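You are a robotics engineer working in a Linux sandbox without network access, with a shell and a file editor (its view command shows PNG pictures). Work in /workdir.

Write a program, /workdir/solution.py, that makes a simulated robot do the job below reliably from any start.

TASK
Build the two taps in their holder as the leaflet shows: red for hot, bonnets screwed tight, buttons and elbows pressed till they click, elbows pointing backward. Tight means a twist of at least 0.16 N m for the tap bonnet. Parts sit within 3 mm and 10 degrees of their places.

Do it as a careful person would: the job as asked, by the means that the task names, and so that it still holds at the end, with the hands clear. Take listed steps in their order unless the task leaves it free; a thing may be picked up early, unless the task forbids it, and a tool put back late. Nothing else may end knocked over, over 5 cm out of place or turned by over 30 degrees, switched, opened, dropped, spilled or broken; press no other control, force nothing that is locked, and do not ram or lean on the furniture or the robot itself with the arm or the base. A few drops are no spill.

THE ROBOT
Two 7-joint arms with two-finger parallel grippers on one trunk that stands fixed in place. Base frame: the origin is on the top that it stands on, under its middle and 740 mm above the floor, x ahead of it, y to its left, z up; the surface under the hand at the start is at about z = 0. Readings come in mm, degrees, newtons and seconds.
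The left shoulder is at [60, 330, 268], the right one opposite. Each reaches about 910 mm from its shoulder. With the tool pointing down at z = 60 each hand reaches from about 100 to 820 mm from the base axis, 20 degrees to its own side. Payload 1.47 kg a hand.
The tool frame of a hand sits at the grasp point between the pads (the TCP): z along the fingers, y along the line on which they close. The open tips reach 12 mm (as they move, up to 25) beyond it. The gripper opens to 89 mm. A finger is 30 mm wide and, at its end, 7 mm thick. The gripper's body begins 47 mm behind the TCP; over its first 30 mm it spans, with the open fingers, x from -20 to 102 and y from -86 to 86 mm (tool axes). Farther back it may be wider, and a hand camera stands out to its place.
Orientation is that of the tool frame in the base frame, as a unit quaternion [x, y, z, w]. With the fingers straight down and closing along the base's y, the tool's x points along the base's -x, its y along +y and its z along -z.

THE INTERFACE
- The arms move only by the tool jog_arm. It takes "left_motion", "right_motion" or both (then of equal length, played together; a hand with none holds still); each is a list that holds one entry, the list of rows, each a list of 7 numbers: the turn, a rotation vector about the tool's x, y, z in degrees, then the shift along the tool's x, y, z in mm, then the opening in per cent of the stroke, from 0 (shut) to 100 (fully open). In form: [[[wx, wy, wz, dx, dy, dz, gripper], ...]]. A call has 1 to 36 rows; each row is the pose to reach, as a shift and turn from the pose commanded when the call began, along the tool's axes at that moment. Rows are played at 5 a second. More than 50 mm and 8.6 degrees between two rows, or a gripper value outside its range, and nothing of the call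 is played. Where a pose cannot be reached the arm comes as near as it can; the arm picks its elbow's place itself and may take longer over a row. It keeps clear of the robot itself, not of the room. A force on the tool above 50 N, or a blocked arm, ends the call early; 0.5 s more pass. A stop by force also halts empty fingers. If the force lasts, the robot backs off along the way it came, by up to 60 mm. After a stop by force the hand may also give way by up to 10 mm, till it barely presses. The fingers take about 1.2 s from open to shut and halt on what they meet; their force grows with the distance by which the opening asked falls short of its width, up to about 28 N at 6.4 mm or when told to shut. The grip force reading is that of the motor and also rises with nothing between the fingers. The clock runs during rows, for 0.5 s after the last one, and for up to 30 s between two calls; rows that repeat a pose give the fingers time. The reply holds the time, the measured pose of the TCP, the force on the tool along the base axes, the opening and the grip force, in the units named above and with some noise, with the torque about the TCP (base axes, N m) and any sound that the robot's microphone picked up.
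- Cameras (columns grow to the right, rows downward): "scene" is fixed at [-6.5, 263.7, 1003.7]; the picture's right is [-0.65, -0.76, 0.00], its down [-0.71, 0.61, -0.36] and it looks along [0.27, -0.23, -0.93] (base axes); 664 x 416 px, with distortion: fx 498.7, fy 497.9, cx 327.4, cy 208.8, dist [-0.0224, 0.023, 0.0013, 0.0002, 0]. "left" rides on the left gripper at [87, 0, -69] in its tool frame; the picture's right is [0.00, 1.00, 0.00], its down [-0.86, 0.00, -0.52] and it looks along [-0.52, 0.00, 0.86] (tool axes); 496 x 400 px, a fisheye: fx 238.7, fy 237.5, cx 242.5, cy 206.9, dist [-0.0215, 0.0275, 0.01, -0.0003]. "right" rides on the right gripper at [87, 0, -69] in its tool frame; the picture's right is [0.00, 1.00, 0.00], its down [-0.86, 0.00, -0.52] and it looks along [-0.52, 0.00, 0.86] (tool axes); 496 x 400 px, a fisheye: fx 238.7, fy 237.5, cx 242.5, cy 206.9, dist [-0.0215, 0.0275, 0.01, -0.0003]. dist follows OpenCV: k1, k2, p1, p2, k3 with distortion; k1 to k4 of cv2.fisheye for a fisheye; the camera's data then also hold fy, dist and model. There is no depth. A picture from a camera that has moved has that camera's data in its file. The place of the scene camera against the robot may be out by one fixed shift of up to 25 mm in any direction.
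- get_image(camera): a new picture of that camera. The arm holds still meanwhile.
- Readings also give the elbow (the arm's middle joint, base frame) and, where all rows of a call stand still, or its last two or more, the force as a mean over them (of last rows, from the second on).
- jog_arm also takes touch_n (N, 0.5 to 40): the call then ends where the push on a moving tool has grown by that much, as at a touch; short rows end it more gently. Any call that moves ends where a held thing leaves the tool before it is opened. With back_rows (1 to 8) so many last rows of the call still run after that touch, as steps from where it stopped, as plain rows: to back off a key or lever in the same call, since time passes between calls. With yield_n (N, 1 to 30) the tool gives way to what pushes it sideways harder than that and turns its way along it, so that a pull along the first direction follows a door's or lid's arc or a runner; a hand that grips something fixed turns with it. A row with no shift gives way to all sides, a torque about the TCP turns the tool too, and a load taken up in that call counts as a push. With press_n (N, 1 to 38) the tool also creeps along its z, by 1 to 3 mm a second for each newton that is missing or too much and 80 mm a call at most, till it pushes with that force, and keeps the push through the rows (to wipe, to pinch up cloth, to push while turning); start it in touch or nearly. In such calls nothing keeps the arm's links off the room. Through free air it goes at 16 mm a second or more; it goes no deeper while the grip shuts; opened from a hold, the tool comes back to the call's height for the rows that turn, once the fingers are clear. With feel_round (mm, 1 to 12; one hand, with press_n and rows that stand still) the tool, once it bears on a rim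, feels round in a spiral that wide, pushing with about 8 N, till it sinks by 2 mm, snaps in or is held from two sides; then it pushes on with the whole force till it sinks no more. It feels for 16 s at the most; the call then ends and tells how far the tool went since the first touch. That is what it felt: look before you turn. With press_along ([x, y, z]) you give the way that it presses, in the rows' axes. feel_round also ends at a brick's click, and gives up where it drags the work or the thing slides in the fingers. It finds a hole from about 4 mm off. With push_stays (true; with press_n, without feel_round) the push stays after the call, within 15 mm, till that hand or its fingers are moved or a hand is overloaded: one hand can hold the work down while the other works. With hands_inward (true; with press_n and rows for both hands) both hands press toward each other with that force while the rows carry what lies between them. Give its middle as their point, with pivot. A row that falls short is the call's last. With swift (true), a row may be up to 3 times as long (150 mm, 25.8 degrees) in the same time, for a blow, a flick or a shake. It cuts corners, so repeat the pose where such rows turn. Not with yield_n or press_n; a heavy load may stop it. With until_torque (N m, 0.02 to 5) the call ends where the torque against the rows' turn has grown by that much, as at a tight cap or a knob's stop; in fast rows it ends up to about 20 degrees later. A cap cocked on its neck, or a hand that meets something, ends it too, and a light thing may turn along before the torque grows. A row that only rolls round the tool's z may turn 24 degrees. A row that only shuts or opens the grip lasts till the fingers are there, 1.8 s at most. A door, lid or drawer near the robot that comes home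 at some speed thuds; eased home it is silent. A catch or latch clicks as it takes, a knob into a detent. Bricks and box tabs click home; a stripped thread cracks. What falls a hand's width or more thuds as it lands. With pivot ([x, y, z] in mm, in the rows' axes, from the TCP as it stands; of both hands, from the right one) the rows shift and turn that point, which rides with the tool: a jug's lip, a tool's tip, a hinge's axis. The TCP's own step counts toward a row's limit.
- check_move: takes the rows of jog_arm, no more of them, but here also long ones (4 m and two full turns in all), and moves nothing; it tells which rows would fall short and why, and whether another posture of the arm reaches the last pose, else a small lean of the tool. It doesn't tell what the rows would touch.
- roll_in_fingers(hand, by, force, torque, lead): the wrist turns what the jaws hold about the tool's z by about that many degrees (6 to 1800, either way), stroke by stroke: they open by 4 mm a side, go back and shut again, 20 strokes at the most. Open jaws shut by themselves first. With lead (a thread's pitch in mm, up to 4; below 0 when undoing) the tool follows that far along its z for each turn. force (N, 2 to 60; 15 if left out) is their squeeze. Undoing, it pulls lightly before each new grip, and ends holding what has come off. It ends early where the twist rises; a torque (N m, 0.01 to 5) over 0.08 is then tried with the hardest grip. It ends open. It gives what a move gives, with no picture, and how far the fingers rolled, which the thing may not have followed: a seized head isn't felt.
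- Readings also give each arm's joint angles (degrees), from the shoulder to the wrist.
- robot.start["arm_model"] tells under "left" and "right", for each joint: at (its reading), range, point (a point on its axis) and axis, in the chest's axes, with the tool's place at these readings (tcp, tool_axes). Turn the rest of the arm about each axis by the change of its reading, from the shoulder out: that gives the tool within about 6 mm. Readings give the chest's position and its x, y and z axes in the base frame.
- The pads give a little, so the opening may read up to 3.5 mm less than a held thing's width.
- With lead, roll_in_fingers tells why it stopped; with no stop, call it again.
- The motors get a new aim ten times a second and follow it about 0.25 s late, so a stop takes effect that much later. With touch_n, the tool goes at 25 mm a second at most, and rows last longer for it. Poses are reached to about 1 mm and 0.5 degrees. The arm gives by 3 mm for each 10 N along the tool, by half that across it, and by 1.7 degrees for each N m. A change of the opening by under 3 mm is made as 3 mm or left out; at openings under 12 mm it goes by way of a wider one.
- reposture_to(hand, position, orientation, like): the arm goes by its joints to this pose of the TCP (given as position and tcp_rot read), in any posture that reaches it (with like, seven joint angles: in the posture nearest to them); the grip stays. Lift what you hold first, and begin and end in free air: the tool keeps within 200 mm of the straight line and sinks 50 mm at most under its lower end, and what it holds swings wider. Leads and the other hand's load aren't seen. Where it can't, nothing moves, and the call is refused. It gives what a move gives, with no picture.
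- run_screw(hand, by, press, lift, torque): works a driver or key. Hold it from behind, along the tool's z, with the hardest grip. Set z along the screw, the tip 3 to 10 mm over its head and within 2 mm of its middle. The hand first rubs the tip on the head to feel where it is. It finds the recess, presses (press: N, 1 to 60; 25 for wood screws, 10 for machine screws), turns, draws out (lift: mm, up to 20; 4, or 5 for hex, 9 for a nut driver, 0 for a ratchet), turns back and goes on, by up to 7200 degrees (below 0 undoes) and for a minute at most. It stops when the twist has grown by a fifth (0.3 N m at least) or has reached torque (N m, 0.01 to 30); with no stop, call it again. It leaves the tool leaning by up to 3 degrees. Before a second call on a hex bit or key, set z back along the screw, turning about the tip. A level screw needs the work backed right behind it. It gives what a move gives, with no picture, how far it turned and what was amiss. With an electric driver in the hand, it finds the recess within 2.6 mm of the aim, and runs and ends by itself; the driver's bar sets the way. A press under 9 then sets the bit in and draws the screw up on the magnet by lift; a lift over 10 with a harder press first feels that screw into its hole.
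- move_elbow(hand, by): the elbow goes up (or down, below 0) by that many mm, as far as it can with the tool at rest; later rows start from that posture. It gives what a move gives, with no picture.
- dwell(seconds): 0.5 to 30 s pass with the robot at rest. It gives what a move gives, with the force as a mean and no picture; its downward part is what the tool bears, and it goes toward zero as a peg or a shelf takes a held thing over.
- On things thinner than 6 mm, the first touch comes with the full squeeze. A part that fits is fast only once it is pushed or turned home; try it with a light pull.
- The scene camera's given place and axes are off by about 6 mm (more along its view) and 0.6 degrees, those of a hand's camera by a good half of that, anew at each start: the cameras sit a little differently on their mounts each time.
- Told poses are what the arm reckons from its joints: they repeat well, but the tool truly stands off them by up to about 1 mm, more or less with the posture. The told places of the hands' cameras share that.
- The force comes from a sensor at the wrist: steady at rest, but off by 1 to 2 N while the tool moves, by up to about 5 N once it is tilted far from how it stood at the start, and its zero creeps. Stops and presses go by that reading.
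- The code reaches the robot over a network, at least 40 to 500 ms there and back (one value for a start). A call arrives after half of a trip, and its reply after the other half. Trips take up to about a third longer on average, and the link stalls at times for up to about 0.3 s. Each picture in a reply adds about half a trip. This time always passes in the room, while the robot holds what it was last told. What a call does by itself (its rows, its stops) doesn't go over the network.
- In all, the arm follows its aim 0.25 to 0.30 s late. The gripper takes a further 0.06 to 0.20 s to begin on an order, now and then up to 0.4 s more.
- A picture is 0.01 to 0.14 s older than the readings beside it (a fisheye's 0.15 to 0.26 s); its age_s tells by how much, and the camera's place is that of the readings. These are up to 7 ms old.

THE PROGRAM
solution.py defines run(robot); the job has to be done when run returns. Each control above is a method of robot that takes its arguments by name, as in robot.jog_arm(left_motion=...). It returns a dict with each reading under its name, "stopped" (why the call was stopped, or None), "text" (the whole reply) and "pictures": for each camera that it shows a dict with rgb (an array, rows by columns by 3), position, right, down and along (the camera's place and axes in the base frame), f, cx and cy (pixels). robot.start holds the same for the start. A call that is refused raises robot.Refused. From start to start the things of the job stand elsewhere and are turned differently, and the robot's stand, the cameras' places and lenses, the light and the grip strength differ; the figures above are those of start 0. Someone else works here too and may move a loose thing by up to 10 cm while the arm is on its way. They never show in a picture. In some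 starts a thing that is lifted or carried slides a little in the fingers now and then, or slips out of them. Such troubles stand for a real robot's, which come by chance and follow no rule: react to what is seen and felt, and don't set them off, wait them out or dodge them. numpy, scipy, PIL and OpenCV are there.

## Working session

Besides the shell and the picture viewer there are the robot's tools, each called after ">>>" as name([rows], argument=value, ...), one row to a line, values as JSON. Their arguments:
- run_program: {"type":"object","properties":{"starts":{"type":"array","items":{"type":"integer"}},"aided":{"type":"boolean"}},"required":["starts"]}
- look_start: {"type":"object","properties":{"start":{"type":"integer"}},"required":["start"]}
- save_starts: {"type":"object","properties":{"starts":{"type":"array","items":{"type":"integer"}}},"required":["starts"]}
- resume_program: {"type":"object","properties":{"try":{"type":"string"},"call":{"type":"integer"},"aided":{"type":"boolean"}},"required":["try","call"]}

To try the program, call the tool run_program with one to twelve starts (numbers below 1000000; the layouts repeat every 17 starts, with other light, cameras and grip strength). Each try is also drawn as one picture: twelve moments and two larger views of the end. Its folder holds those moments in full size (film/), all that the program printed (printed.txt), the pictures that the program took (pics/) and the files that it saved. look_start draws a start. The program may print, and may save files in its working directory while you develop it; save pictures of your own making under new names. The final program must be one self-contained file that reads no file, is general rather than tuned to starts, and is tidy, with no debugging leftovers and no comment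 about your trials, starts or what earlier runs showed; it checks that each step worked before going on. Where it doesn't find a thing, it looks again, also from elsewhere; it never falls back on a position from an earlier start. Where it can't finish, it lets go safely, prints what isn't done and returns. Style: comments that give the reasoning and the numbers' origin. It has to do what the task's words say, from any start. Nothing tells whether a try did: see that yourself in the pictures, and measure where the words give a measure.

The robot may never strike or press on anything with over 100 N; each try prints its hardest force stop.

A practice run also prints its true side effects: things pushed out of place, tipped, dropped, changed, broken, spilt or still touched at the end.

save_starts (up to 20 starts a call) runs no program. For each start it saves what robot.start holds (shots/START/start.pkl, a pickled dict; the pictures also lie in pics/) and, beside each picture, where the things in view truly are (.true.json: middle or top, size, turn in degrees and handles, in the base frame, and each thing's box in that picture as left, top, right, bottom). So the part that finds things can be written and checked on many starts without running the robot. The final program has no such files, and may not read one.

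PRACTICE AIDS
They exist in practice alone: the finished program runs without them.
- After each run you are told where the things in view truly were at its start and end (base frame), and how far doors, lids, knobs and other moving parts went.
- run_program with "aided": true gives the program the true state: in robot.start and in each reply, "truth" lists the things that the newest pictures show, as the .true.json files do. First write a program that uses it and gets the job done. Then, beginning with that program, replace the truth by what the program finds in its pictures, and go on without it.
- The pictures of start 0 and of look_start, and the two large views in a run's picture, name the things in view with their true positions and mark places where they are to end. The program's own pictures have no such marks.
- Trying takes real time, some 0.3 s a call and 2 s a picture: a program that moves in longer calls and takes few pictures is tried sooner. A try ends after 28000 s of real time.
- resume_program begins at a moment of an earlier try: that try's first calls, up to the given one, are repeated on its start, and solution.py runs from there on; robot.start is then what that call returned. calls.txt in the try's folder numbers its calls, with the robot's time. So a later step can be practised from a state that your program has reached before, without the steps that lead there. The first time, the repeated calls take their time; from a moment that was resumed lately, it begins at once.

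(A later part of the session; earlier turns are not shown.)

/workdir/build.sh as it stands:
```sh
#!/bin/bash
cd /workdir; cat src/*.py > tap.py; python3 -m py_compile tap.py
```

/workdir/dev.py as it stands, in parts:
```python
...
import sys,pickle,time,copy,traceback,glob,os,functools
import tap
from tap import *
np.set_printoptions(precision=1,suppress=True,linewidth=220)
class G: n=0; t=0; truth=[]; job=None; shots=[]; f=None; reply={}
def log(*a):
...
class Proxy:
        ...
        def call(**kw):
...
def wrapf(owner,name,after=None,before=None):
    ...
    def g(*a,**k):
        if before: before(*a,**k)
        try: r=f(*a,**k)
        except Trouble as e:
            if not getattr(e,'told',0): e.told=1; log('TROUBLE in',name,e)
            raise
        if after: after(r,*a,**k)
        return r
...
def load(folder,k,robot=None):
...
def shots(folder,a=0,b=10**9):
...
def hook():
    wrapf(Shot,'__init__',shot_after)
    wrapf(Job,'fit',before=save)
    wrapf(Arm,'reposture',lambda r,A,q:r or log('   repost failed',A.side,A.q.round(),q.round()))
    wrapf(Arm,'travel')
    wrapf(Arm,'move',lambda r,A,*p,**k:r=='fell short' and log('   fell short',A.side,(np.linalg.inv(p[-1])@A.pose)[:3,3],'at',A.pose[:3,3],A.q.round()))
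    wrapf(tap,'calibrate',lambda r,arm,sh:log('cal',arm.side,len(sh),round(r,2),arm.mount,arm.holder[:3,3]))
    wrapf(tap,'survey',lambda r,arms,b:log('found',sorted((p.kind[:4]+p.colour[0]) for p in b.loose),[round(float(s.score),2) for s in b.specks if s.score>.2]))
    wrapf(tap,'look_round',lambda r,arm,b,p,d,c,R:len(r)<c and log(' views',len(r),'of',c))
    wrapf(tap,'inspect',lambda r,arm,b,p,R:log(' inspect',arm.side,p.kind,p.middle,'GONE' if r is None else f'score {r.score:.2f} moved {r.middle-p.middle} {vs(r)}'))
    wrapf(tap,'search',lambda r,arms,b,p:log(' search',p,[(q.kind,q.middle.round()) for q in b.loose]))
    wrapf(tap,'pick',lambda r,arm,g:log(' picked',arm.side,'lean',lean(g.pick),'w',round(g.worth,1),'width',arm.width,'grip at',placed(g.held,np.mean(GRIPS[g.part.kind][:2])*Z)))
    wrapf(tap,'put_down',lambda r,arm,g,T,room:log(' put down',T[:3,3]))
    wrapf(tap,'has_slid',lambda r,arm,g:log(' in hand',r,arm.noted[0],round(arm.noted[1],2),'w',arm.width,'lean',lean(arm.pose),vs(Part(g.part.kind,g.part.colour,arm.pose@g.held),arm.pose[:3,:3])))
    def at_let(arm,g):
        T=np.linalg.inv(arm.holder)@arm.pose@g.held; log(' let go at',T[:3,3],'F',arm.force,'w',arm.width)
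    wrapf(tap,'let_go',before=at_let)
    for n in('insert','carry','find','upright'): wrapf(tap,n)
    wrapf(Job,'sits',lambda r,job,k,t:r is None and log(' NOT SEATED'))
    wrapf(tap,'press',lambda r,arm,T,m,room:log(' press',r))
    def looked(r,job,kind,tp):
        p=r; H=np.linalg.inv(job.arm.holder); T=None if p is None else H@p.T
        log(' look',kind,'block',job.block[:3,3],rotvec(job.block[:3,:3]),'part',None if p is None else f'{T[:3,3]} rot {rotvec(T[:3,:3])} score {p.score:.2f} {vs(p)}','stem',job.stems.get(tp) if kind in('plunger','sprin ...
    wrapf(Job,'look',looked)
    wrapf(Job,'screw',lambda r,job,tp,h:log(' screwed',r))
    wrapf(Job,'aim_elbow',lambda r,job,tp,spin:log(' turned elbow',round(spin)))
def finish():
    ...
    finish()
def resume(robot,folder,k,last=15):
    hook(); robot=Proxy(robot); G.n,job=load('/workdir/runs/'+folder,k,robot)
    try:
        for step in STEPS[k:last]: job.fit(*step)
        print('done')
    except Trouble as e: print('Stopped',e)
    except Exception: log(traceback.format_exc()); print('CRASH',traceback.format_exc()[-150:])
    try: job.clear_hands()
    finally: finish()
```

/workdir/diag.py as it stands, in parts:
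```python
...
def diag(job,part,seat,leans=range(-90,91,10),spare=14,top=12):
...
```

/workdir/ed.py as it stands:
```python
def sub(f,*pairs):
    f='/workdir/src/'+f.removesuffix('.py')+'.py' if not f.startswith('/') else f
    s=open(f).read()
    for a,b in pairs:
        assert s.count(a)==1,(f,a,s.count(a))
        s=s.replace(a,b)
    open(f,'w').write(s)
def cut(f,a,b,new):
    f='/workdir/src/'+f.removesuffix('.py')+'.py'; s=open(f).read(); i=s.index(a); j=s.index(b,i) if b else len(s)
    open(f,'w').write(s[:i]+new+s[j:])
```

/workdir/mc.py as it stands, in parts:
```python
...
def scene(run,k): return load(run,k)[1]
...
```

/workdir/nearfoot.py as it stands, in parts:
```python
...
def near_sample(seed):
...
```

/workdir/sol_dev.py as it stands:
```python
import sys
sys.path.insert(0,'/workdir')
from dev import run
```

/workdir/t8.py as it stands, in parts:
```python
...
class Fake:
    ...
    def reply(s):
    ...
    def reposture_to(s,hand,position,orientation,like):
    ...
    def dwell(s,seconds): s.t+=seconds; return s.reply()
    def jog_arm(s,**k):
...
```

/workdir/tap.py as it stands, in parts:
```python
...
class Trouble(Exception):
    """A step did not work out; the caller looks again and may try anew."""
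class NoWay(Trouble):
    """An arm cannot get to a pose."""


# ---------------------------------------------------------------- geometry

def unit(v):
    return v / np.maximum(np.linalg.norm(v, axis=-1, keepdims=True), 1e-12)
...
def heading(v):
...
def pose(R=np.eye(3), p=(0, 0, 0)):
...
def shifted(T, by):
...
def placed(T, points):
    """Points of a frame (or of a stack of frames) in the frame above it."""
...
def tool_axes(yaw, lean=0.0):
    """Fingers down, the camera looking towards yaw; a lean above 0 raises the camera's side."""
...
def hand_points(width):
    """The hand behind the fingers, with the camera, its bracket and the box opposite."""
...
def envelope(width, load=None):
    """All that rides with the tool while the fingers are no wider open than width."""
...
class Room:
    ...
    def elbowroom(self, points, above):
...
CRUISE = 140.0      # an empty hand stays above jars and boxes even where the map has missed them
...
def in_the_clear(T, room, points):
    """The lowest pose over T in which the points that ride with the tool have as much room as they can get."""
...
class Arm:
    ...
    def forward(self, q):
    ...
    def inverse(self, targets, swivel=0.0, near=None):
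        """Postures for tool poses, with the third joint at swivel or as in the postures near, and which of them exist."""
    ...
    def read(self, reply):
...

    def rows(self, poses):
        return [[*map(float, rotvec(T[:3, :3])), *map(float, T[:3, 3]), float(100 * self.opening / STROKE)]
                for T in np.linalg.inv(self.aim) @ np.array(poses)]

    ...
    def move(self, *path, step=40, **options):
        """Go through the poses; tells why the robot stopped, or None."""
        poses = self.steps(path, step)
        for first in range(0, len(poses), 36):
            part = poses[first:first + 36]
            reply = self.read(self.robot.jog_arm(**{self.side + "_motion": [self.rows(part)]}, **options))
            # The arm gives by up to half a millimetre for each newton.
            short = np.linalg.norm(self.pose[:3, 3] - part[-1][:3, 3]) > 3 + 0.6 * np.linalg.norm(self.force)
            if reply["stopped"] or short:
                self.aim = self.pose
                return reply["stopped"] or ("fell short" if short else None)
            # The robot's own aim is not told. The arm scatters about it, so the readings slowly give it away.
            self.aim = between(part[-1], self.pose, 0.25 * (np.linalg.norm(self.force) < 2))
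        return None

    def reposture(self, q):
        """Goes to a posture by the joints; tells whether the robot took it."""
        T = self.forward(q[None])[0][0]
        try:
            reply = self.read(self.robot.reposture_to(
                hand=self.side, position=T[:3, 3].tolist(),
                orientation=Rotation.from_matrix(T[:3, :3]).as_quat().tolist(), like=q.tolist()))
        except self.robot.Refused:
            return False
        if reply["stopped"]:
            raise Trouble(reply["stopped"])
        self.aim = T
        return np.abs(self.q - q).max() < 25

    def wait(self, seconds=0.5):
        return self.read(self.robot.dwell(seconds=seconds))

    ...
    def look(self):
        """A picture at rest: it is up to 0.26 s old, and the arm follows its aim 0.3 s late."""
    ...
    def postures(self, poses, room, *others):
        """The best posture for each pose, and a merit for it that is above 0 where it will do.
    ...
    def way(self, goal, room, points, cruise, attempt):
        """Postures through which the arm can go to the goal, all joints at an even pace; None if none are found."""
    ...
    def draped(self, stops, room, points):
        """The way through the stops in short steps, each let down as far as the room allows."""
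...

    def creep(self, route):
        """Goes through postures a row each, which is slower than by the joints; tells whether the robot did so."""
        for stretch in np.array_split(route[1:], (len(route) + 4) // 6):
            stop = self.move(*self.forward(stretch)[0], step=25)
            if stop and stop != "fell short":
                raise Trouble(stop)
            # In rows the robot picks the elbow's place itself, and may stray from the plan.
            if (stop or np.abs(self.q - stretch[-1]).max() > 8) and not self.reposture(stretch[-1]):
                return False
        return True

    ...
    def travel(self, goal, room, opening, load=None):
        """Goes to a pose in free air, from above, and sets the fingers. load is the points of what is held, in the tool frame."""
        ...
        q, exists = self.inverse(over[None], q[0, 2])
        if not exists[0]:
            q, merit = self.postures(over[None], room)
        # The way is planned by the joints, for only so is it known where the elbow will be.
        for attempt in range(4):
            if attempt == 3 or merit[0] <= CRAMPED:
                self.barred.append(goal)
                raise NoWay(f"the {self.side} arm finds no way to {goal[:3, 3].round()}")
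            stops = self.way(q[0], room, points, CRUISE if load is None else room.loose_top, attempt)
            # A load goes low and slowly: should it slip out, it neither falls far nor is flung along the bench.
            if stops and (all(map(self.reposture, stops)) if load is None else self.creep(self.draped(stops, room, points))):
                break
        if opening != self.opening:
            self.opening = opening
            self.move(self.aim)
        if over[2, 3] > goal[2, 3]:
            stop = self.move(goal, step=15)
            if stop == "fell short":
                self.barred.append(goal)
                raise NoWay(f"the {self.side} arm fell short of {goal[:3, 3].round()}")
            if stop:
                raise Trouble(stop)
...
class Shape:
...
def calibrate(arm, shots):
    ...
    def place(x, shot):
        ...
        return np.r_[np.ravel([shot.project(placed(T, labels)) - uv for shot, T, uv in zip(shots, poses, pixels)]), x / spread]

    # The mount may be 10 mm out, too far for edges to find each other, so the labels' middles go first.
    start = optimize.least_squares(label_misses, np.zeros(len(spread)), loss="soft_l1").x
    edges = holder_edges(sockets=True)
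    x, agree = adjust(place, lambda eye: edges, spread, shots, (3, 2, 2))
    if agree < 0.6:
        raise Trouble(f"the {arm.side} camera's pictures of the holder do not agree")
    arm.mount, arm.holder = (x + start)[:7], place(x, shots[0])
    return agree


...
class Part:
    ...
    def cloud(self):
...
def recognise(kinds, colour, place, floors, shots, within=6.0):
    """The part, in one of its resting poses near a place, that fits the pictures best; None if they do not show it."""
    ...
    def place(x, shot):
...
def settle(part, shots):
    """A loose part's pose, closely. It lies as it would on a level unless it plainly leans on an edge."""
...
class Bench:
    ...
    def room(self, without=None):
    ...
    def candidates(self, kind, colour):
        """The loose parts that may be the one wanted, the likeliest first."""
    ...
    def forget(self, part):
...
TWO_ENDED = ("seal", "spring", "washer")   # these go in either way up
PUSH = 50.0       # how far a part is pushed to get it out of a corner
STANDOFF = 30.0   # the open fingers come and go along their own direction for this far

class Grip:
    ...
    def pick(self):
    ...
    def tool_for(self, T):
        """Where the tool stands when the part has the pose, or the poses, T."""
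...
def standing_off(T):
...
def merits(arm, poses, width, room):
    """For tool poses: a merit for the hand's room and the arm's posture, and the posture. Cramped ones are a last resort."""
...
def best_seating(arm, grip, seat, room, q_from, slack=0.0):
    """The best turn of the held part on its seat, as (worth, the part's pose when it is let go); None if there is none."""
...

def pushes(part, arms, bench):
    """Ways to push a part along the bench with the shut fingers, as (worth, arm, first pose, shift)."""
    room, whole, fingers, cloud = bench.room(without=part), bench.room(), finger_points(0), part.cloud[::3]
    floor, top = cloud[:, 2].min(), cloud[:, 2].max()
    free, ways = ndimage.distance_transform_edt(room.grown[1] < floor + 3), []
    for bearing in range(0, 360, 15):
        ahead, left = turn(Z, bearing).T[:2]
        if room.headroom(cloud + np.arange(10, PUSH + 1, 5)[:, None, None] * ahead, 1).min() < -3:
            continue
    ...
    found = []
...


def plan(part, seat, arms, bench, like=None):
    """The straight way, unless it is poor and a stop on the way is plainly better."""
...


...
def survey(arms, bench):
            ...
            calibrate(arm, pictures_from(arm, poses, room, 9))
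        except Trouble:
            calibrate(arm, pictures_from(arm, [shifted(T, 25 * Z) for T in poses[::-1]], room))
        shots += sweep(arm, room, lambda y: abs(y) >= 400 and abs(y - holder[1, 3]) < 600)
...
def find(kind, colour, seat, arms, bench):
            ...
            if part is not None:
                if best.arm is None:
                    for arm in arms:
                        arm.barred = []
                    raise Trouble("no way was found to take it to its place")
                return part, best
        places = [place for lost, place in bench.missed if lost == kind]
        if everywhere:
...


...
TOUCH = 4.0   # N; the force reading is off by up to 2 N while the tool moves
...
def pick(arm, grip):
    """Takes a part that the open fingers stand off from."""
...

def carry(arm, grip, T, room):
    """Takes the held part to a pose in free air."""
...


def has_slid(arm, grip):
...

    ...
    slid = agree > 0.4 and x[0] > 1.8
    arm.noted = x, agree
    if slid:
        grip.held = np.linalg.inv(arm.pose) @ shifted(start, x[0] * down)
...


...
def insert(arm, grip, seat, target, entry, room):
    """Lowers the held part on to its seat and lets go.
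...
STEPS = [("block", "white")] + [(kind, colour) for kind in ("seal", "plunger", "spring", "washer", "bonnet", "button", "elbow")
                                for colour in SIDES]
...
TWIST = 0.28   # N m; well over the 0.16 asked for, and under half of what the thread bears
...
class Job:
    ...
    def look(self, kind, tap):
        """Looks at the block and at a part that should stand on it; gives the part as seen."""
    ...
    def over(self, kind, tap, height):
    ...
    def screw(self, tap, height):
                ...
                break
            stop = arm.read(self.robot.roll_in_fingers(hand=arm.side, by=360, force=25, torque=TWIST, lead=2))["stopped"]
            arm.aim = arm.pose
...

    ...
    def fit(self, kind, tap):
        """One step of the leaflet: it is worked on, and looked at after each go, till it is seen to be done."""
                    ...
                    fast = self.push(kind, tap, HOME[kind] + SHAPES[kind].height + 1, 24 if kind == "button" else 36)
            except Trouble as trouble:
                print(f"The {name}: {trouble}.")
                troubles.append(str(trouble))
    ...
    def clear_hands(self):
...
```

```bash
cd /workdir && cat > e.py <<'EOF'
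from ed import *
sub('70_survey',('''                if best.arm is None:
                    for arm in arms:
                        arm.barred = []
                    raise Trouble("no way was found to take it to its place")
                return part, best
''','''                if best.arm is not None:
                    return part, best
                if not nudge(part, arms, bench):
                    for arm in arms:
                        arm.barred = []
                    raise Trouble("no way was found to take it to its place")
'''))
sub('75_handling',('''def carry(arm, grip, T, room):''','''def nudge(part, arms, bench):
    """Pushes a part that no grip fits out of its corner; tells whether there was a way to try."""
    ways = pushes(part, arms, bench)
    if ways:
        _, arm, T, by = max(ways, key=lambda way: way[0])
        arm.travel(standing_off(T), bench.room(), 0.0)
        arm.barred.append(T)
        if arm.move(T, step=4, touch_n=TOUCH) in (None, "fell short"):
            arm.move(shifted(T, by), step=2.5, touch_n=TOUCH + 2)
            part.T = shifted(part.T, max(unit(by) @ (arm.pose - T)[:3, 3] - 5, 0) * unit(by))
        arm.move(standing_off(arm.aim), step=10)
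    return bool(ways)


def carry(arm, grip, T, room):'''))
EOF
python3 e.py && ./build.sh && cat > e.py <<'EOF'
from nearfoot import *
for seed in (34,8):
    job,part,seat,a,gap,u=near_sample(seed); b=job.bench
    print(part.middle,a.side,part.T[:3,2],[(p.kind,(p.middle-part.middle).round()) for p in b.loose if 0<np.linalg.norm(p.middle-part.middle)<120], [c[np.linalg.norm((c-part.middle)[:,:2],axis=1).argmin()]-part.middle for c in b.clutter if len(c) and np.linalg.norm((c-part.middle)[:,:2],axis=1).min()<150])
n,job=load('runs/034_start151',13); b=job.bench
part=[p for p in b.loose if p.kind=='elbow' and p.colour=='red'][0]
print(part.T)
EOF
python3 e.py; tail -3 runs/034_start151/calls.txt | cut -c1-200; sed -n '1024,1027p' runs/034_start151/calls.txt | cut -c1-200; cat mp.py | head -30
```

```text
[ 90.5 423.9   9. ] left [-1.  -0.1  0. ] [('button', array([81.,  3., -2.]))] [array([ 46.5,  49.1, 107. ]), array([ 46.5,  49.1, 107. ])]
[109.7 393.5   6. ] left [ 0.7 -0.7  0. ] [('button', array([ 80., -32.,   7.]))] [array([-106.7,  -38.5,   54. ])]
[[  -1.     0.2   -0.   184.6]
 [   0.    -0.    -1.  -410.7]
 [  -0.2   -1.     0.    10.8]
 [   0.     0.     0.     1. ]]
1116 1805.8 s dwell
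1117 1806.0 s get_image
1118 1810.6 s reposture_to
1024 1673.4 s jog_arm
1025 1674.7 s dwell
1026 1676.2 s jog_arm
1027 1677.3 s dwell
from dev import *
from vw import *
def mapim(room,c,half,n=400,top=150):
    h=room.grown[1]; i,j=int(c[0]-Room.CORNER[0]),int(c[1]-Room.CORNER[1])
    h=np.pad(h,300)[i+300-half:i+300+half,j+300-half:j+300+half][::-1,::-1]
    im=cv2.applyColorMap(np.clip(np.sqrt(h/top)*255,0,255).astype(np.uint8),cv2.COLORMAP_TURBO)[...,::-1]
    return cv2.resize(im,(n,n),interpolation=cv2.INTER_NEAREST).astype(np.float32)
def near(S,c,k,half,n=400):
    S=sorted([s for s in S if s.sees(np.array([c]))[0]],key=lambda s:np.linalg.norm(s.eye-c))[:k]
    return [label(vcrop(s,c,half,n,up=X),f'{s.n} {s.eye.round()}') for s in S]
```

```bash
cd /workdir; grep -n -B4 -A6 "left the tool" runs/034_start141/log.txt | cut -c1-200; for s in 136 138 139 140 143 144 145 148 149 150; do echo $s; grep -A2 "left the tool" runs/034_start$s/log.txt | grep -v TROUBLE | cut -c1-120; done
```

```text
19- 285  look seal block [0.2 0.4 9.8] [-0.1 -0.2  0.3] part [-0.4 42.4 38. ] rot [0.  0.  0.4] score 1.00 true-est [ 0.7 -1.1  0.4] tilt 0/0 stem 
20- 285 ==== 2 seal blue t399 cpu22
21- 300  inspect left seal [426.  136.8   6. ] score 0.62 moved [ 0.1 -0.2 -0.7] true-est [-0.1 -0.6  0.7] tilt 0/0
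22- 308  picked left lean 0 w 3.7 width 16.8 grip at [-0.4  0.  24.7]
23: 311    * jog_arm stopped in row 4 (left hand): the held thing left the tool; the comman  [-0.2, 0.4, -0.5]
24- 311 TROUBLE in move it slipped out of the fingers
25- 312  let go at [63.3 14.3 67.8] F [-0.1  0.5 -0.3] w 0.0
26- 335  search [360.9  45.   67.4] [('washer', array([375., 286.,  15.])), ('elbow', array([ 121., -168.,   10.])), ('button', array([164., 279.,   7.])), ('plunger', array([487., 407.,  13.])), ('bo
27- 349  inspect left seal [377.5  64.7   6. ] score 0.69 moved [-0.2  0.1 -0.4] true-est [ 0.7 -0.8  0.4] tilt 0/0
28- 357  picked left lean 0 w 3.2 width 16.8 grip at [14.   0.  24.6]
29- 363  in hand False [1.1 0.3] 0.39 w 16.8 lean 0 true-est [-0.9  0.2 -0.6] tilt 2/0
--
104- 984  look button block [-0.2  0.2 10.2] [ 0.  -0.2 -0. ] part [  0.  -42.8  87.7] rot [-1.8 -0.7  2.2] score 0.87 true-est [ 0.4 -0.   0.7] tilt 0/2 stem 
105- 984 ==== 13 elbow red t1642 cpu53
106-1001  inspect right elbow [ 120.8 -168.5   10.1] score 0.70 moved [-2.1  0.6 -1. ] true-est [-0.7 -0.   0.1] tilt 90/90
107-1011  picked right lean 50 w 4.0 width 20.4 grip at [-11.2   0.   20.3]
108:1016    * jog_arm stopped in row 5 (right hand): the held thing left the tool; the comma thud, thud [-1.7, 4.1, 2.3]
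109-1016 TROUBLE in move it slipped out of the fingers
110-1017  let go at [-126.7 -193.1  301.1] F [-1.8  4.   2.1] w 0.0
111-1041  search [ 172.4 -163.   301.3] [('elbow', array([408., -32.,  10.])), ('spring', array([282., 128.,   5.])), ('button', array([106.,  29.,  12.]))]
112-1157  search None [('spring', array([282., 128.,   5.])), ('elbow', array([106.,  33.,  10.])), ('elbow', array([409., -32.,  10.]))]
113-1173  inspect left elbow [106.2  33.2  10.1] score 0.69 moved [-0.4 -0.6 -0.7] true-est [ 0.  -0.7  0.8] tilt 90/90
114-1182  picked left lean 40 w 3.5 width 20.8 grip at [-9.3  0.  21.8]
136
1086    * jog_arm stopped in row 4 (left hand): the held thing left the tool; the comman  [0.8, 0.9, 0.8]
1087  let go at [ -11.4 -212.6   56.6] F [0.7 0.9 0.8] w 0.0
--
1144    * jog_arm stopped in row 1 (right hand): the held thing left the tool; the comma  [-0.4, 0.4, -0.2]
1145  let go at [ 89.8 -79.9  61.4] F [0.  0.9 0. ] w 0.0
138
139
140
143
1141    * jog_arm stopped in row 4 (left hand): the held thing left the tool; the comman  [0.0, -0.1, 0.1]
1142  let go at [ 208.5 -358.2   59.1] F [ 0.3 -0.1  0.7] w 0.0
144
145
148
1021    * jog_arm stopped in row 4 (left hand): the held thing left the tool; the comman  [0.1, 0.5, -0.1]
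1022  let go at [  16.3 -230.7   49.3] F [-0.1  0.4 -0.4] w 0.0
149
150
```

```bash
cd /workdir && cat > routes.py <<'EOF'
# heights of loaded routes, offline
from mc import *
def route(job,part,seat):
    b=job.bench; P=plan(part,seat,job.arms,b)
    if P.arm is None or P.stop is not None: return None
    arm,g=P.arm,P.grip; room=b.room(without=part)
    load_=placed(g.held,part.shape.cloud[::7]); pts=envelope(g.width,load_)
    q=merits(arm,g.pick[None],g.open,room)[1][0]
    start=in_the_clear(g.pick,room,pts); arm.q=arm.inverse(start[None],near=q[None])[0][0]
    goal=g.tool_for(shifted(best_seating(arm,g,seat,room,arm.q,1.5)[1],25*Z))
    qg,m=arm.postures(goal[None],room); over=in_the_clear(goal,room,pts); qg=arm.inverse(over[None],qg[0,2])[0]
    stops=arm.way(qg[0],room,pts,room.loose_top,0)
    if stops is None: return 'no way'
    r=arm.draped(stops,room,pts); T=arm.forward(r)[0]
    return arm,stops,r,T,placed(T,load_)[...,2].min(1),room,pts
if __name__=='__main__':
    for run,k in [(a.split(':')[0],int(a.split(':')[1])) for a in sys.argv[1:]]:
        job=scene('runs/034_start'+run,k); kind,col=STEPS[k]; part=job.bench.candidates(kind,col)[0]
        r=route(job,part,job.seat(kind,col))
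        if r is None or r=='no way': print(run,k,r); continue
        print(run,k,r[0].side,'stops',len(r[1]),'n',len(r[2]),'load z',r[4][::2].round().astype(int))
        if len(sys.argv)==2: print(np.c_[r[3][:,:3,3],r[2]][::3].round().astype(int)); print(np.array(r[1]).round())
EOF
python3 routes.py 141:13
```

```text
141 13 right stops 3 n 104 load z [ 40  39  38  54 105 142 164 187 209 231 253 275 296 316 335 354 371 387 401 418 438 455 469 481 492 502 513 514 505 495 454 413 371 328 285 240 204 188 171 154 136 117 118 129 129 128 128 126 120 113 105 108]
[[ 120 -171   72  123  -23    0  177  -44   67  157]
 [ 124 -154   70  120  -16    1  174  -48   65  163]
 [ 129 -141   85  118  -16    2  171  -49   69  164]
 [ 135 -133  162  119  -31    3  168  -44   84  155]
 [ 141 -130  195  117  -34    5  165  -43   90  154]
 [ 147 -131  229  116  -36    6  162  -43   95  153]
 [ 153 -138  262  114  -39    7  159  -43  101  153]
 [ 159 -149  295  112  -42    8  156  -43  107  152]
 [ 163 -165  326  111  -44    9  153  -42  113  151]
 [ 167 -185  356  109  -47   10  150  -42  118  150]
 [ 168 -209  384  108  -50   11  147  -42  124  150]
 [ 168 -237  408  106  -53   13  144  -42  130  149]
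 [ 165 -267  430  105  -55   14  141  -42  136  148]
 [ 147 -274  458   99  -51   15  132  -39  140  140]
 [ 124 -259  487   92  -42   16  120  -35  143  127]
 [ 108 -237  511   85  -34   17  108  -31  146  114]
 [ 101 -210  530   78  -25   18   96  -27  150  102]
 [ 104 -182  546   70  -17   20   84  -23  153   89]
 [ 117 -155  549   65  -10   20   76  -19  154   79]
 [ 133 -128  533   64   -6   19   75  -18  152   75]
 [ 148 -103  485   62   -6   18   83  -14  143   71]
 [ 164  -78  421   61   -5   16   93  -11  132   67]
 [ 179  -55  355   59   -1   15  100  -10  122   64]
 [ 195  -34  287   59    4   14  104   -9  112   60]
 [ 211  -14  228   58   11   13  105   -8  104   56]
 [ 226    4  203   57   17   11  102   -8  102   51]
 [ 242   21  176   57   22   10   98   -7  100   46]
 [ 258   36  148   56   28    9   94   -6   98   41]
 [ 273   49  139   56   33    8   89   -5   99   36]
 [ 288   61  148   56   36    7   82   -4  102   30]
 [ 303   70  147   55   39    5   76   -2  104   25]
 [ 318   78  144   54   43    4   71   -1  106   21]
 [ 332   83  136   54   46    3   66    1  108   16]
 [ 346   86  133   53   49    2   61    2  109   12]
 [ 359   88  123   52   52    0   58    4  110    7]]
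[[104. -56.  14. 140. -42. 137. 148.]
 [ 66. -11.  20.  76. -20. 155.  80.]
 [ 52.  54.   0.  57.   4. 109.   6.]]
```

```bash
cd /workdir && cat > d.py <<'EOF'
from routes import *
out=[]
for run in sys.argv[2:]:
    for k in range(15):
        if not os.path.exists(f'runs/034_start{run}/state{k:02d}.pkl'): continue
        job=scene('runs/034_start'+run,k); kind,col=STEPS[k]; c=job.bench.candidates(kind,col)
        if not c: continue
        b=job.bench; part=c[0]; seat=job.seat(kind,col); P=plan(part,seat,job.arms,b)
        if P.arm is None or P.stop is not None: continue
        arm,g=P.arm,P.grip; room=b.room(without=part)
        load_=placed(g.held,part.shape.cloud[::7]); pts=envelope(g.width,load_)
        q=merits(arm,g.pick[None],g.open,room)[1][0]
        start=in_the_clear(g.pick,room,pts); q0=arm.inverse(start[None],near=q[None])[0][0]
        goal=g.tool_for(shifted(best_seating(arm,g,seat,room,q0,1.5)[1],25*Z))
        qg,m=arm.postures(goal[None],room); over=in_the_clear(goal,room,pts); qg=arm.inverse(over[None],qg[0,2])[0][0]
        out.append((run,k,arm.side,q0,qg,pts,load_,part.middle))
pickle.dump(out,open(sys.argv[1],'wb'))
EOF
export OMP_NUM_THREADS=1; (python3 d.py v/ra.pkl 136 138 139 140 141 143 & python3 d.py v/rb.pkl 144 145 148 149 150 151; wait)
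cat > rt.py <<'EOF'
from routes import *
cases=pickle.load(open('v/ra.pkl','rb'))+pickle.load(open('v/rb.pkl','rb'))
def setup(c):
    run,k,side,q0,qg,pts,load_,mid=c
    job=scene('runs/034_start'+run,k); b=job.bench; part=min(b.loose+b.specks,key=lambda p:np.linalg.norm(p.middle-mid)); room=b.room(without=part)
    arm=job.arms[side=='right']; arm.q=q0; return arm,room
if __name__=='__main__':
    hs=[]
    for i,c in enumerate(cases):
        if len(sys.argv)>1 and str(i) not in sys.argv[1:]: continue
        run,k,side,q0,qg,pts,load_,mid=c; arm,room=setup(c); t=time.time()
        r=arm.low_way(qg,room,pts,0) if hasattr(arm,'low_way') else (lambda s:s and arm.draped(s,room,pts))(arm.way(qg,room,pts,room.loose_top,0))
        if r is None: print(i,run,k,'none'); continue
        z=placed(arm.forward(r)[0],load_)[...,2].min(1); hs.append(z.max())
        if z.max()>170 or len(sys.argv)>1: print(i,run,k,side,mid[:2].round(),'n',len(r),'max',round(z.max()),'mean',round(z.mean()),f'{time.time()-t:.1f}s')
    print(len(hs),np.percentile(hs,(50,75,90,95,100)))
EOF
python3 rt.py
```

```text
0 136 0 left [ 213. -344.] n 59 max 299 mean 154 0.6s
64 141 13 right [ 121. -168.] n 104 max 518 mean 265 0.7s
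75 143 10 right [ 578. -318.] n 63 max 348 mean 142 0.4s
79 143 14 right [ 462. -356.] n 87 max 245 mean 116 0.5s
93 144 13 left [ 503. -263.] n 62 max 180 mean 91 0.2s
107 145 12 left [484. 464.] n 85 max 314 mean 146 0.6s
163 [108.3 109.5 114.8 148.2 518. ]
```

```bash
cd /workdir && cat > e.py <<'EOF'
from rt import *
for i in (0,64,75,79,93,107):
    c=cases[i]; run,k,side,q0,qg,pts,load_,mid=c; arm,room=setup(c); t=time.time(); o=[]
    for a in range(10):
        s=arm.way(qg,room,pts,room.loose_top,a)
        if s is None: o.append(None); continue
        r=arm.draped(s,room,pts); z=placed(arm.forward(r)[0],load_)[...,2].min(1); o.append((len(r),round(z.max())))
    print(i,o,f'{time.time()-t:.0f}s'); print('  ',q0.round(),qg.round())
EOF
python3 e.py
```

```text
0 [(59, 299), (59, 270), (59, 310), (66, 308), (53, 274), (58, 264), (76, 374), (62, 276), (58, 225), (45, 222)] 6s
   [ 54.  63.  50.  52. -44.  80.   6.] [ 65. -18.   0. 154.  -0.  44. 155.]
64 [(104, 518), (80, 281), (111, 559), (109, 436), (103, 532), (109, 500), (95, 344), (112, 578), (94, 376), (94, 525)] 8s
   [123. -23.   0. 177. -44.  67. 157.] [ 52.  54.   0.  57.   4. 109.   6.]
75 [(63, 348), (72, 370), (82, 469), (66, 285), (66, 348), (52, 179), (104, 418), (82, 479), (61, 219), (75, 423)] 4s
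   [ -16.   17.    0.  135.  101.   50. -149.] [  23.   13.    0.  131.   55.   78. -146.]
79 [(87, 245), (128, 497), (89, 220), (71, 158), (74, 210), (107, 357), (97, 236), (80, 185), (91, 366), (79, 238)] 7s
   [-35.  40.  25. 168.  -5. -82. -21.] [ 37.  24.   0. 109.  18.  73.  27.]
93 [(62, 180), (82, 214), (66, 158), (63, 168), (62, 201), (65, 116), (51, 97), (58, 148), (50, 134), (61, 172)] 1s
   [ 61.  50.   0.  85. -96.  39. 125.] [ 25.   2.   0. 136.  34.  57.  48.]
107 [(85, 314), (75, 188), (114, 306), (82, 195), (97, 214), (98, 414), (84, 174), (106, 250), (61, 182), (93, 154)] 6s
   [-20.  35.   0. 163.  -5. -78.  -2.] [ 45.  10.   0. 120.   0.  80.   0.]
```

```bash
cd /workdir && cat > e.py <<'EOF'
from ed import *
sub('30_arm',('''    def creep(self, route):''','''    def low_way(self, goal, room, points, attempt):
        """Of several ways for a load, the shortest and lowest, in short steps; None if none is found."""
        routes = []
        for draw in range(10 * attempt, 10 * attempt + 10):
            stops = self.way(goal, room, points, room.loose_top, draw)
            if stops:
                routes.append(self.draped(stops, room, points))
                if len(stops) == 1:
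                    break
        return min(routes, key=lambda route: self.forward(route)[0][:, 2, 3].sum(), default=None)

    def creep(self, route):'''),
('''            stops = self.way(q[0], room, points, CRUISE if load is None else room.loose_top, attempt)
            # A load goes low and slowly: should it slip out, it neither falls far nor is flung along the bench.
            if stops and (all(map(self.reposture, stops)) if load is None else self.creep(self.draped(stops, room, points))):
                break
''','''            # A load goes low and slowly: should it slip out, it neither falls far nor is flung along the bench.
            route = self.way(q[0], room, points, CRUISE, attempt) if load is None else self.low_way(q[0], room, points, attempt)
            if route is not None and (all(map(self.reposture, route)) if load is None else self.creep(route)):
                break
'''),
('''    def rows(self, poses):''','''    def call(self, control, **arguments):
        try:
            return self.read(getattr(self.robot, control)(**arguments))
        except self.robot.Refused as refusal:
            raise NoWay(f"the robot refused a move ({refusal})") from None

    def rows(self, poses):'''),
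('''self.read(self.robot.jog_arm(**{self.side + "_motion": [self.rows(part)]}, **options))''','''self.call("jog_arm", **{self.side + "_motion": [self.rows(part)]}, **options)'''),
('''            reply = self.read(self.robot.reposture_to(
                hand=self.side, position=T[:3, 3].tolist(),
                orientation=Rotation.from_matrix(T[:3, :3]).as_quat().tolist(), like=q.tolist()))
        except self.robot.Refused:''','''            reply = self.call("reposture_to", hand=self.side, position=T[:3, 3].tolist(),
                              orientation=Rotation.from_matrix(T[:3, :3]).as_quat().tolist(), like=q.tolist())
        except NoWay:'''),
('''    def wait(self, seconds=0.5):
        return self.read(self.robot.dwell(seconds=seconds))''','''    def wait(self):
        self.call("dwell", seconds=0.5)'''),
('''return reply["stopped"] or ("fell short" if short else None)''','''return reply["stopped"] or "fell short"'''))
sub('10_base',('''    """An arm cannot get to a pose."""
''','''    """An arm cannot get to a pose."""


# A fit to pictures that show too little ends in an error of numpy's or OpenCV's; that too is worth another look.
FAULTS = (Trouble, ValueError, IndexError, cv2.error)
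'''))
sub('75_handling',('''    arm.noted = x, agree
''',''))
sub('50_holder',('''place(x, shots[0])
    return agree
''','''place(x, shots[0])
'''))
sub('80_job',('''            except Trouble:
                arm.wait()''','''            except FAULTS:
                arm.wait()'''),
('''            except Trouble as trouble:
                print(f"The {name}''','''            except FAULTS as trouble:
                print(f"The {name}'''),
('''    except Trouble as trouble:
        print(f"Stopped''','''    except FAULTS as trouble:
        print(f"Stopped'''),
('''arm.read(self.robot.roll_in_fingers(hand=arm.side, by=360, force=25, torque=TWIST, lead=2))["stopped"]''','''arm.call("roll_in_fingers", hand=arm.side, by=360, force=25, torque=TWIST, lead=2)["stopped"]'''))
sub('/workdir/dev.py',("len(sh),round(r,2),arm.mount","len(sh),arm.mount"),("r,arm.noted[0],round(arm.noted[1],2),'w'","r,'w'"),
("""        except Trouble as e:
            if not getattr(e,'told',0): e.told=1; log('TROUBLE in',name,e)""","""        except Exception as e:
            if not getattr(e,'told',0): e.told=1; log('TROUBLE in',name,e if isinstance(e,Trouble) else traceback.format_exc())"""),
("    wrapf(tap,'put_down'","    wrapf(tap,'nudge',lambda r,p,arms,b:log(' nudged',r,p.middle))\n    wrapf(tap,'put_down'"))
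EOF
python3 e.py && ./build.sh && python3 rt.py 0 64 75 3 && cat > solution.py <<'EOF'
import sys
sys.path.insert(0,'/workdir')
import dev
from dev import *
def run(robot):
    hook(); robot=Proxy(robot); G.n,job=load('/workdir/runs/034_start151',13,robot)
    for a in job.arms:
        a.read(robot.start); a.aim=a.pose; a.parked=True; a.opening=0.
    part=[p for p in job.bench.loose if p.kind=='elbow' and p.colour=='red'][0]
    part.T=shifted(part.T,np.array([141,-368,10])-part.middle)
    try:
        for step in STEPS[13:15]: job.fit(*step)
        print('done')
    except Trouble as e: print('Stopped',e)
    except Exception: log(traceback.format_exc()); print('CRASH',traceback.format_exc()[-150:])
    try: job.clear_hands()
    finally: finish()
EOF
```

```text
0 136 0 left [ 213. -344.] n 45 max 222 mean 127 5.2s
3 136 4 left [318. 146.] n 20 max 77 mean 63 0.7s
64 141 13 right [ 121. -168.] n 80 max 281 mean 157 7.4s
75 143 10 right [ 578. -318.] n 52 max 179 mean 97 3.9s
4 [200.3 236.6 263.1 271.9 280.8]
```

>>> resume_program(try="034_start151", call=1118)

```text
start 151: the program ran to its end; ended at 2191 s after 207 calls; force stops 0; side effects: none; picture: runs/036_start151/film.png
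truly, at the start (base frame, mm): tap block middle [144.0, -625.0, 28.0], turned -62.0 degrees; valve seal middle [165.0, -31.0, 6.0], turned 137.0 degrees; red plunger middle [346.0, 132.0, 23.0], turned -46.0 degrees; spring middle [561.0, 75.0, 7.0], turned -45.0 degrees; brass washer middle [375.0, -15.0, 16.0], turned -90.0 degrees; valve seal middle [79.0, -17.0, 6.0], turned 179.0 degrees; blue plunger middle [424.0, -246.0, 23.0], turned -86.0 degrees; spring middle [489.0, 120.0, 7.0], turned -66.0 degrees; brass washer middle [375.0, -75.0, 16.0], turned -90.0 degrees; tap bonnet middle [462.0, -580.0, 12.0], turned -13.0 degrees; red push button middle [544.0, 32.0, 7.0], turned 155.0 degrees; red hose elbow middle [177.0, -425.0, 8.0], turned -176.0 degrees; tap bonnet middle [454.0, -424.0, 12.0], turned 70.0 degrees; blue push button middle [166.0, 20.0, 7.0], turned 99.0 degrees; blue hose elbow middle [410.0, -311.0, 8.0], turned -130.0 degrees; parts board middle [348.0, -15.0, 7.0], turned -90.0 degrees
truly, at the end (base frame, mm): tap block middle [320.0, -270.0, 38.0], turned -90.0 degrees; valve seal middle [298.0, -228.0, 44.0], turned 159.0 degrees; red plunger middle [298.0, -228.0, 73.0], turned 30.0 degrees; brass washer middle [298.0, -313.0, 71.0], turned -133.0 degrees; valve seal middle [298.0, -312.0, 44.0], turned -174.0 degrees; blue plunger middle [298.0, -313.0, 73.0], turned -69.0 degrees; spring middle [297.0, -230.0, 62.0], turned -22.0 degrees; brass washer middle [297.0, -229.0, 71.0], turned -118.0 degrees; tap bonnet middle [298.0, -312.0, 68.0], turned 19.0 degrees; red push button middle [298.0, -228.0, 95.0], turned 80.0 degrees; red hose elbow middle [150.0, -327.0, 9.0], turned -83.0 degrees; tap bonnet middle [298.0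, -228.0, 68.0], turned 104.0 degrees; blue push button middle [298.0, -313.0, 95.0], turned 100.0 degrees; blue hose elbow middle [410.0, -311.0, 8.0], turned -130.0 degrees; filter base middle [308.0, 510.0, 29.0], turned -90.0 degrees; top disc middle [433.0, 509.0, 8.0], turned -90.0 degrees
The red tap's elbow: no way was found to take it to its place.
The red tap's elbow: no way was found to take it to its place.
The red tap's elbow: no way was found to take it to its place.
The red tap's elbow: no way was found to take it to its place.
The red tap's elbow: no way was found to take it to its place.
Stopped the red tap's elbow could not be fitted
```

```bash
cd /workdir; cut -c1-220 runs/036_start151/log.txt
```

```text
 991 ==== 13 elbow red t0 cpu2
1004  inspect right elbow [ 141. -368.   10.] score 0.72 moved [-0.2 -0.2 -0.4] 
1009    * jog_arm stopped in row 14 (right hand): the force on the tool changed by as mu  [0.7, 0.5, 0.0]
1010  nudged True [ 152.6 -347.8    9.6]
1026  inspect right elbow [ 152.6 -347.8    9.6] score 0.74 moved [-7.  -2.9 -0.1] 
1031    fell short right [-0.  47.1  0.2] at [ 141.6 -383.6   31.5] [-33. -22.   2. 177.   0.  55.  -2.]
1032    fell short right [ 0.6  0.  28.7] at [ 142.6 -384.2   32.3] [-33. -22.   2. 176.   0.  56.  -2.]
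1032  nudged True [ 147.  -348.2    9.5]
1033    fell short right [17.4 -0.  30.4] at [ 142.5 -384.1   32.3] [-33. -22.   2. 176.   0.  56.  -2.]
1034    fell short right [-0.3  0.1 18.4] at [ 142.9 -384.5   33.8] [-33. -22.   2. 176.   0.  56.  -2.]
1035    fell short right [17.5  0.  30.3] at [ 142.9 -384.5   33.8] [-33. -22.   2. 176.   0.  56.  -2.]
1036    fell short right [-0.4 -0.1 19.2] at [ 143.  -384.5   34.7] [-33. -23.   2. 176.   0.  56.  -2.]
1037    fell short right [17.6  0.  30.4] at [ 143.  -384.5   34.6] [-33. -23.   2. 176.   0.  56.  -2.]
1038    fell short right [ 0.1  0.2 18.4] at [ 143.7 -385.1   35.9] [-33. -23.   2. 176.   0.  57.  -2.]
1052  inspect right elbow [ 147.  -348.2    9.5] score 0.71 moved [-1.4 -2.2 -0. ] 
1057    * jog_arm stopped in row 16 (right hand): the force on the tool changed by as mu  [0.8, 0.3, 0.1]
1058  nudged True [ 152.8 -323.4    9.4]
1075  inspect right elbow [ 152.8 -323.4    9.4] score 0.70 moved [-2.1 -8.8  0.1] 
1075  nudged False [ 150.7 -332.3    9.5]
1075 TROUBLE in find no way was found to take it to its place
1089  inspect right elbow [ 150.7 -332.3    9.5] score 0.72 moved [ 0.2 -0.2  0.2] 
1093    fell short right [ -0.   -0.2 -23.5] at [ 156.  -379.2   52. ] [-30. -26.   1. 174.   1.  62.   0.]
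1094    fell short right [  0.1  54.8 -23.7] at [ 156.2 -379.3   52.1] [-30. -26.   1. 174.   1.  62.   0.]
1095  nudged True [ 150.9 -332.4    9.7]
1110  inspect right elbow [ 150.9 -332.4    9.7] score 0.72 moved [0.1 0.2 0.1] 
1110  nudged False [ 151.  -332.2    9.8]
1110 TROUBLE in find no way was found to take it to its place
1125  inspect right elbow [ 151.  -332.2    9.8] score 0.72 moved [ 0.  -0.1  0. ] 
1129    fell short right [ -0.4  -0.1 -23.4] at [ 155.8 -379.    52.1] [-30. -26.   1. 174.   1.  62.   0.]
1130    fell short right [ -0.4  54.9 -23.5] at [ 155.9 -379.    52.2] [-30. -26.   1. 174.   1.  62.   0.]
1131  nudged True [ 151.  -332.3    9.9]
1146  inspect right elbow [ 151.  -332.3    9.9] score 0.73 moved [-0.1  0.  -0.3] 
1146  nudged False [ 151.  -332.3    9.6]
1146 TROUBLE in find no way was found to take it to its place
1161  inspect right elbow [ 151.  -332.3    9.6] score 0.72 moved [-0.1 -0.1 -0. ] 
1161  nudged False [ 150.9 -332.4    9.6]
1161 TROUBLE in find no way was found to take it to its place
1176  inspect right elbow [ 150.9 -332.4    9.6] score 0.70 moved [0.1 0.  0.1] 
1180    fell short right [  0.3  -0.3 -23.9] at [ 156.6 -379.2   52.2] [-30. -26.   1. 174.   2.  62.   0.]
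1181    fell short right [ -0.6  54.5 -23.4] at [ 155.8 -378.6   52.2] [-30. -26.   1. 174.   2.  62.   0.]
1182  nudged True [ 151.  -332.3    9.7]
1197  inspect right elbow [ 151.  -332.3    9.7] score 0.71 moved [-0.   0.1  0.1] 
1197  nudged False [ 150.9 -332.2    9.8]
1197 TROUBLE in find no way was found to take it to its place
1197 TROUBLE in fit the red tap's elbow could not be fitted
1198 END t2191 cpu107
```

```bash
cd /workdir; cat > e.py <<'EOF'
from mc import *
import diag as D
n,job=load('runs/034_start151',13); b=job.bench
part=[p for p in b.loose if p.kind=='elbow' and p.colour=='red'][0]
S=shots('runs/034_start151',1047,1061)
part.T=shifted(part.T,np.array([141,-368,10])-part.middle); b.forget(part)
part=settle(recognise(['elbow'],'red',part.middle*(1,1,0),[0.],S),S); b.loose.append(part); print(part.middle,part.score,part.T[:3,:3].T)
pickle.dump(part,open('v/p151.pkl','wb'))
class Sub:
    def __init__(s,p,m): s.__dict__.update(p.__dict__); s.cloud=p.cloud[m]; s.middle=p.middle
og=outer_grips
z=part.shape.cloud[:,2]
D.outer_grips=lambda p,room,spare: og(Sub(p,z>14.5),room,spare)
D.grips=lambda *a:[]
D.diag(job,part,None,spare=8)
EOF
python3 e.py
```

```text
[ 140.8 -368.     9.4] 0.7150442477876107 [[-0.3  0.9 -0.2]
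 [-0.1  0.2  1. ]
 [ 0.9  0.3 -0. ]]
16 grips
0 rows
```

```bash
cd /workdir && cat > e.py <<'EOF'
from mc import *
n,job=load('runs/034_start151',13); b=job.bench
b.forget([p for p in b.loose if p.kind=='elbow' and p.colour=='red'][0])
part=pickle.load(open('v/p151.pkl','rb')); room=b.room()
# which tool turns are feasible at all with the fingertips at the part's outer end
tipat=placed(part.T,20*Z)
for arm in job.arms:
    print(arm.side)
    for lean_ in range(-40,61,10):
        P=np.array([pose(tool_axes(y,lean_),tipat+8*unit(tipat-job.arms[1].foot)*(1,1,0))@pose(p=-22*Z) for y in range(-180,180,15)])
        q,m=arm.postures(P,room); mg=room.elbowroom(placed(P,hand_points(36)),4)
        print(f'{lean_:3d}',' '.join('   .' if not np.isfinite(a) else '   x' if g<3 else f'{a*30+12:4.0f}' for a,g in zip(m,mg)))
print(list(range(-180,180,15)), heading(tipat-job.arms[1].foot), heading(part.T[:3,0]))
EOF
python3 e.py
```

```text
left
-40    .    x    x    x    x    x    x    x    x    x    x    x    x    .    .    .    .    .    .    .    .    .    .    .
-30    .    x    x   -9    x    x    x    x    x    x    x    x    x    .    .    .    .    .    .    .    .    .    .    .
-20   15    x    x    x    x    x    x    x    x    x    x    x    x    x    .    .    .    .    .    .    .    .    .    .
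-10   -9  -16    x    x    x    x    x    x    x    x    x    x    x    x    .    .    .    .    .    .    .    .    .    .
  0    x    x    x    x    x    x    x    x    x    x    x    x    x    x    x    x    x    x    x    x    x    x    x    x
 10    x    x    .    .    .    .    .    .    .    .    .    .    x    x    x    x    x    x    x    x    x    x    x    x
 20    x    x    .    .    .    .    .    .    .    .    .    .    x    x  -10    x    x    x    x    x    x    x    x    x
 30    x    .    .    .    .    .    .    .    .    .    .    .    .    x    3   -9    x    x    x    x    x    x    x    x
 40    x    .    .    .    .    .    .    .    .    .    .    .    .    x    x   -3    x    x    x    x    x    x    x    x
 50    x    .    .    .    .    .    .    .    .    .    .    .    .    x    x    x    x    x    x    x    x    x    x    x
 60    x    .    .    .    .    .    .    .    .    .    .    .    .    .    x    x  -11    x    x    x    x    x    x    x
right
-40    x    x    x    x    x    .    .    .    .    .    .    .    .    .    .    .    .    x    x    x    x    x    x    x
-30   16    x    x    .    .    .    .    .    .    .    .    .    .    .    .    .    .    .    .    5   13   16   20   19
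-20    .    .    .    .    .    .    .    .    .    .    .    .    .    .    .    .    .    .    .    .    .    .    .    .
-10    .    .    .    .    .    .    .    .    .    .    .    .    .    .    .    .    .    .    .    .    .    .    .    .
  0    .    .    .    .    .    .    .    .    .    .    .    .    .    .    .    .    .    .    .    .    .    .    .    .
 10    .    .    .    .    .    .    .    .    .    .    .    .    .    .    .    .    .    .    .    .    .    .    .    .
 20    .    .    .    .    .    .    .    .    .    .    .    .    .    .    .    .    .    .    .    .    .    .    .    .
 30    .    .    .    .    .    .    .    5    x    x    x    x    x    x    .    .    .    .    .    .    .    .    .    .
 40    .    .    .    .    .    x   -0   12   13    9    .    .   12    x    x   -3    x    .    .    .    .    .    .    .
 50    .    .    .    .    x    .    2   12   13   14   13   13    x    x    x    x    .    x    .    .    .    .    .    .
 60    .    .    .    x    x  -10   12   13   14   14   15   15    x    x    x    x  -19    x    x    .    .    .    .    .
[-180, -165, -150, -135, -120, -105, -90, -75, -60, -45, -30, -15, 0, 15, 30, 45, 60, 75, 90, 105, 120, 135, 150, 165] -23.849731911520646 110.43006000087425
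```

```bash
cd /workdir && cp -r src src_nudge && cat > e.py <<'EOF'
from ed import *
cut('65_grasp','def pushes(','def plan(','')
cut('75_handling','def nudge(','def carry(','')
sub('65_grasp',('''PUSH = 50.0       # how far a part is pushed to get it out of a corner
''',''))
sub('70_survey',('''                if best.arm is not None:
                    return part, best
                if not nudge(part, arms, bench):
                    for arm in arms:
                        arm.barred = []
                    raise Trouble("no way was found to take it to its place")
''','''                if best.arm is None:
                    for arm in arms:
                        arm.barred = []
                    raise Trouble("no way was found to take it to its place")
                return part, best
'''))
sub('/workdir/dev.py',("    wrapf(tap,'nudge',lambda r,p,arms,b:log(' nudged',r,p.middle))\n",""))
EOF
python3 e.py && ./build.sh && python3 - <<'EOF'
# one self-contained file: the program plus the logging hooks
import re
t=open('/workdir/tap.py').read(); d=open('/workdir/dev.py').read()
d=d.replace('import tap\nfrom tap import *\n','').split('def resume')[0]
print(len(t.splitlines()))
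EOF
cp sol_dev.py solution.py; python3 -c "print([(s,s%17) for s in range(200,220)])"
```

```text
2212
[(200, 13), (201, 14), (202, 15), (203, 16), (204, 0), (205, 1), (206, 2), (207, 3), (208, 4), (209, 5), (210, 6), (211, 7), (212, 8), (213, 9), (214, 10), (215, 11), (216, 12), (217, 13), (218, 14), (219, 15)]
```

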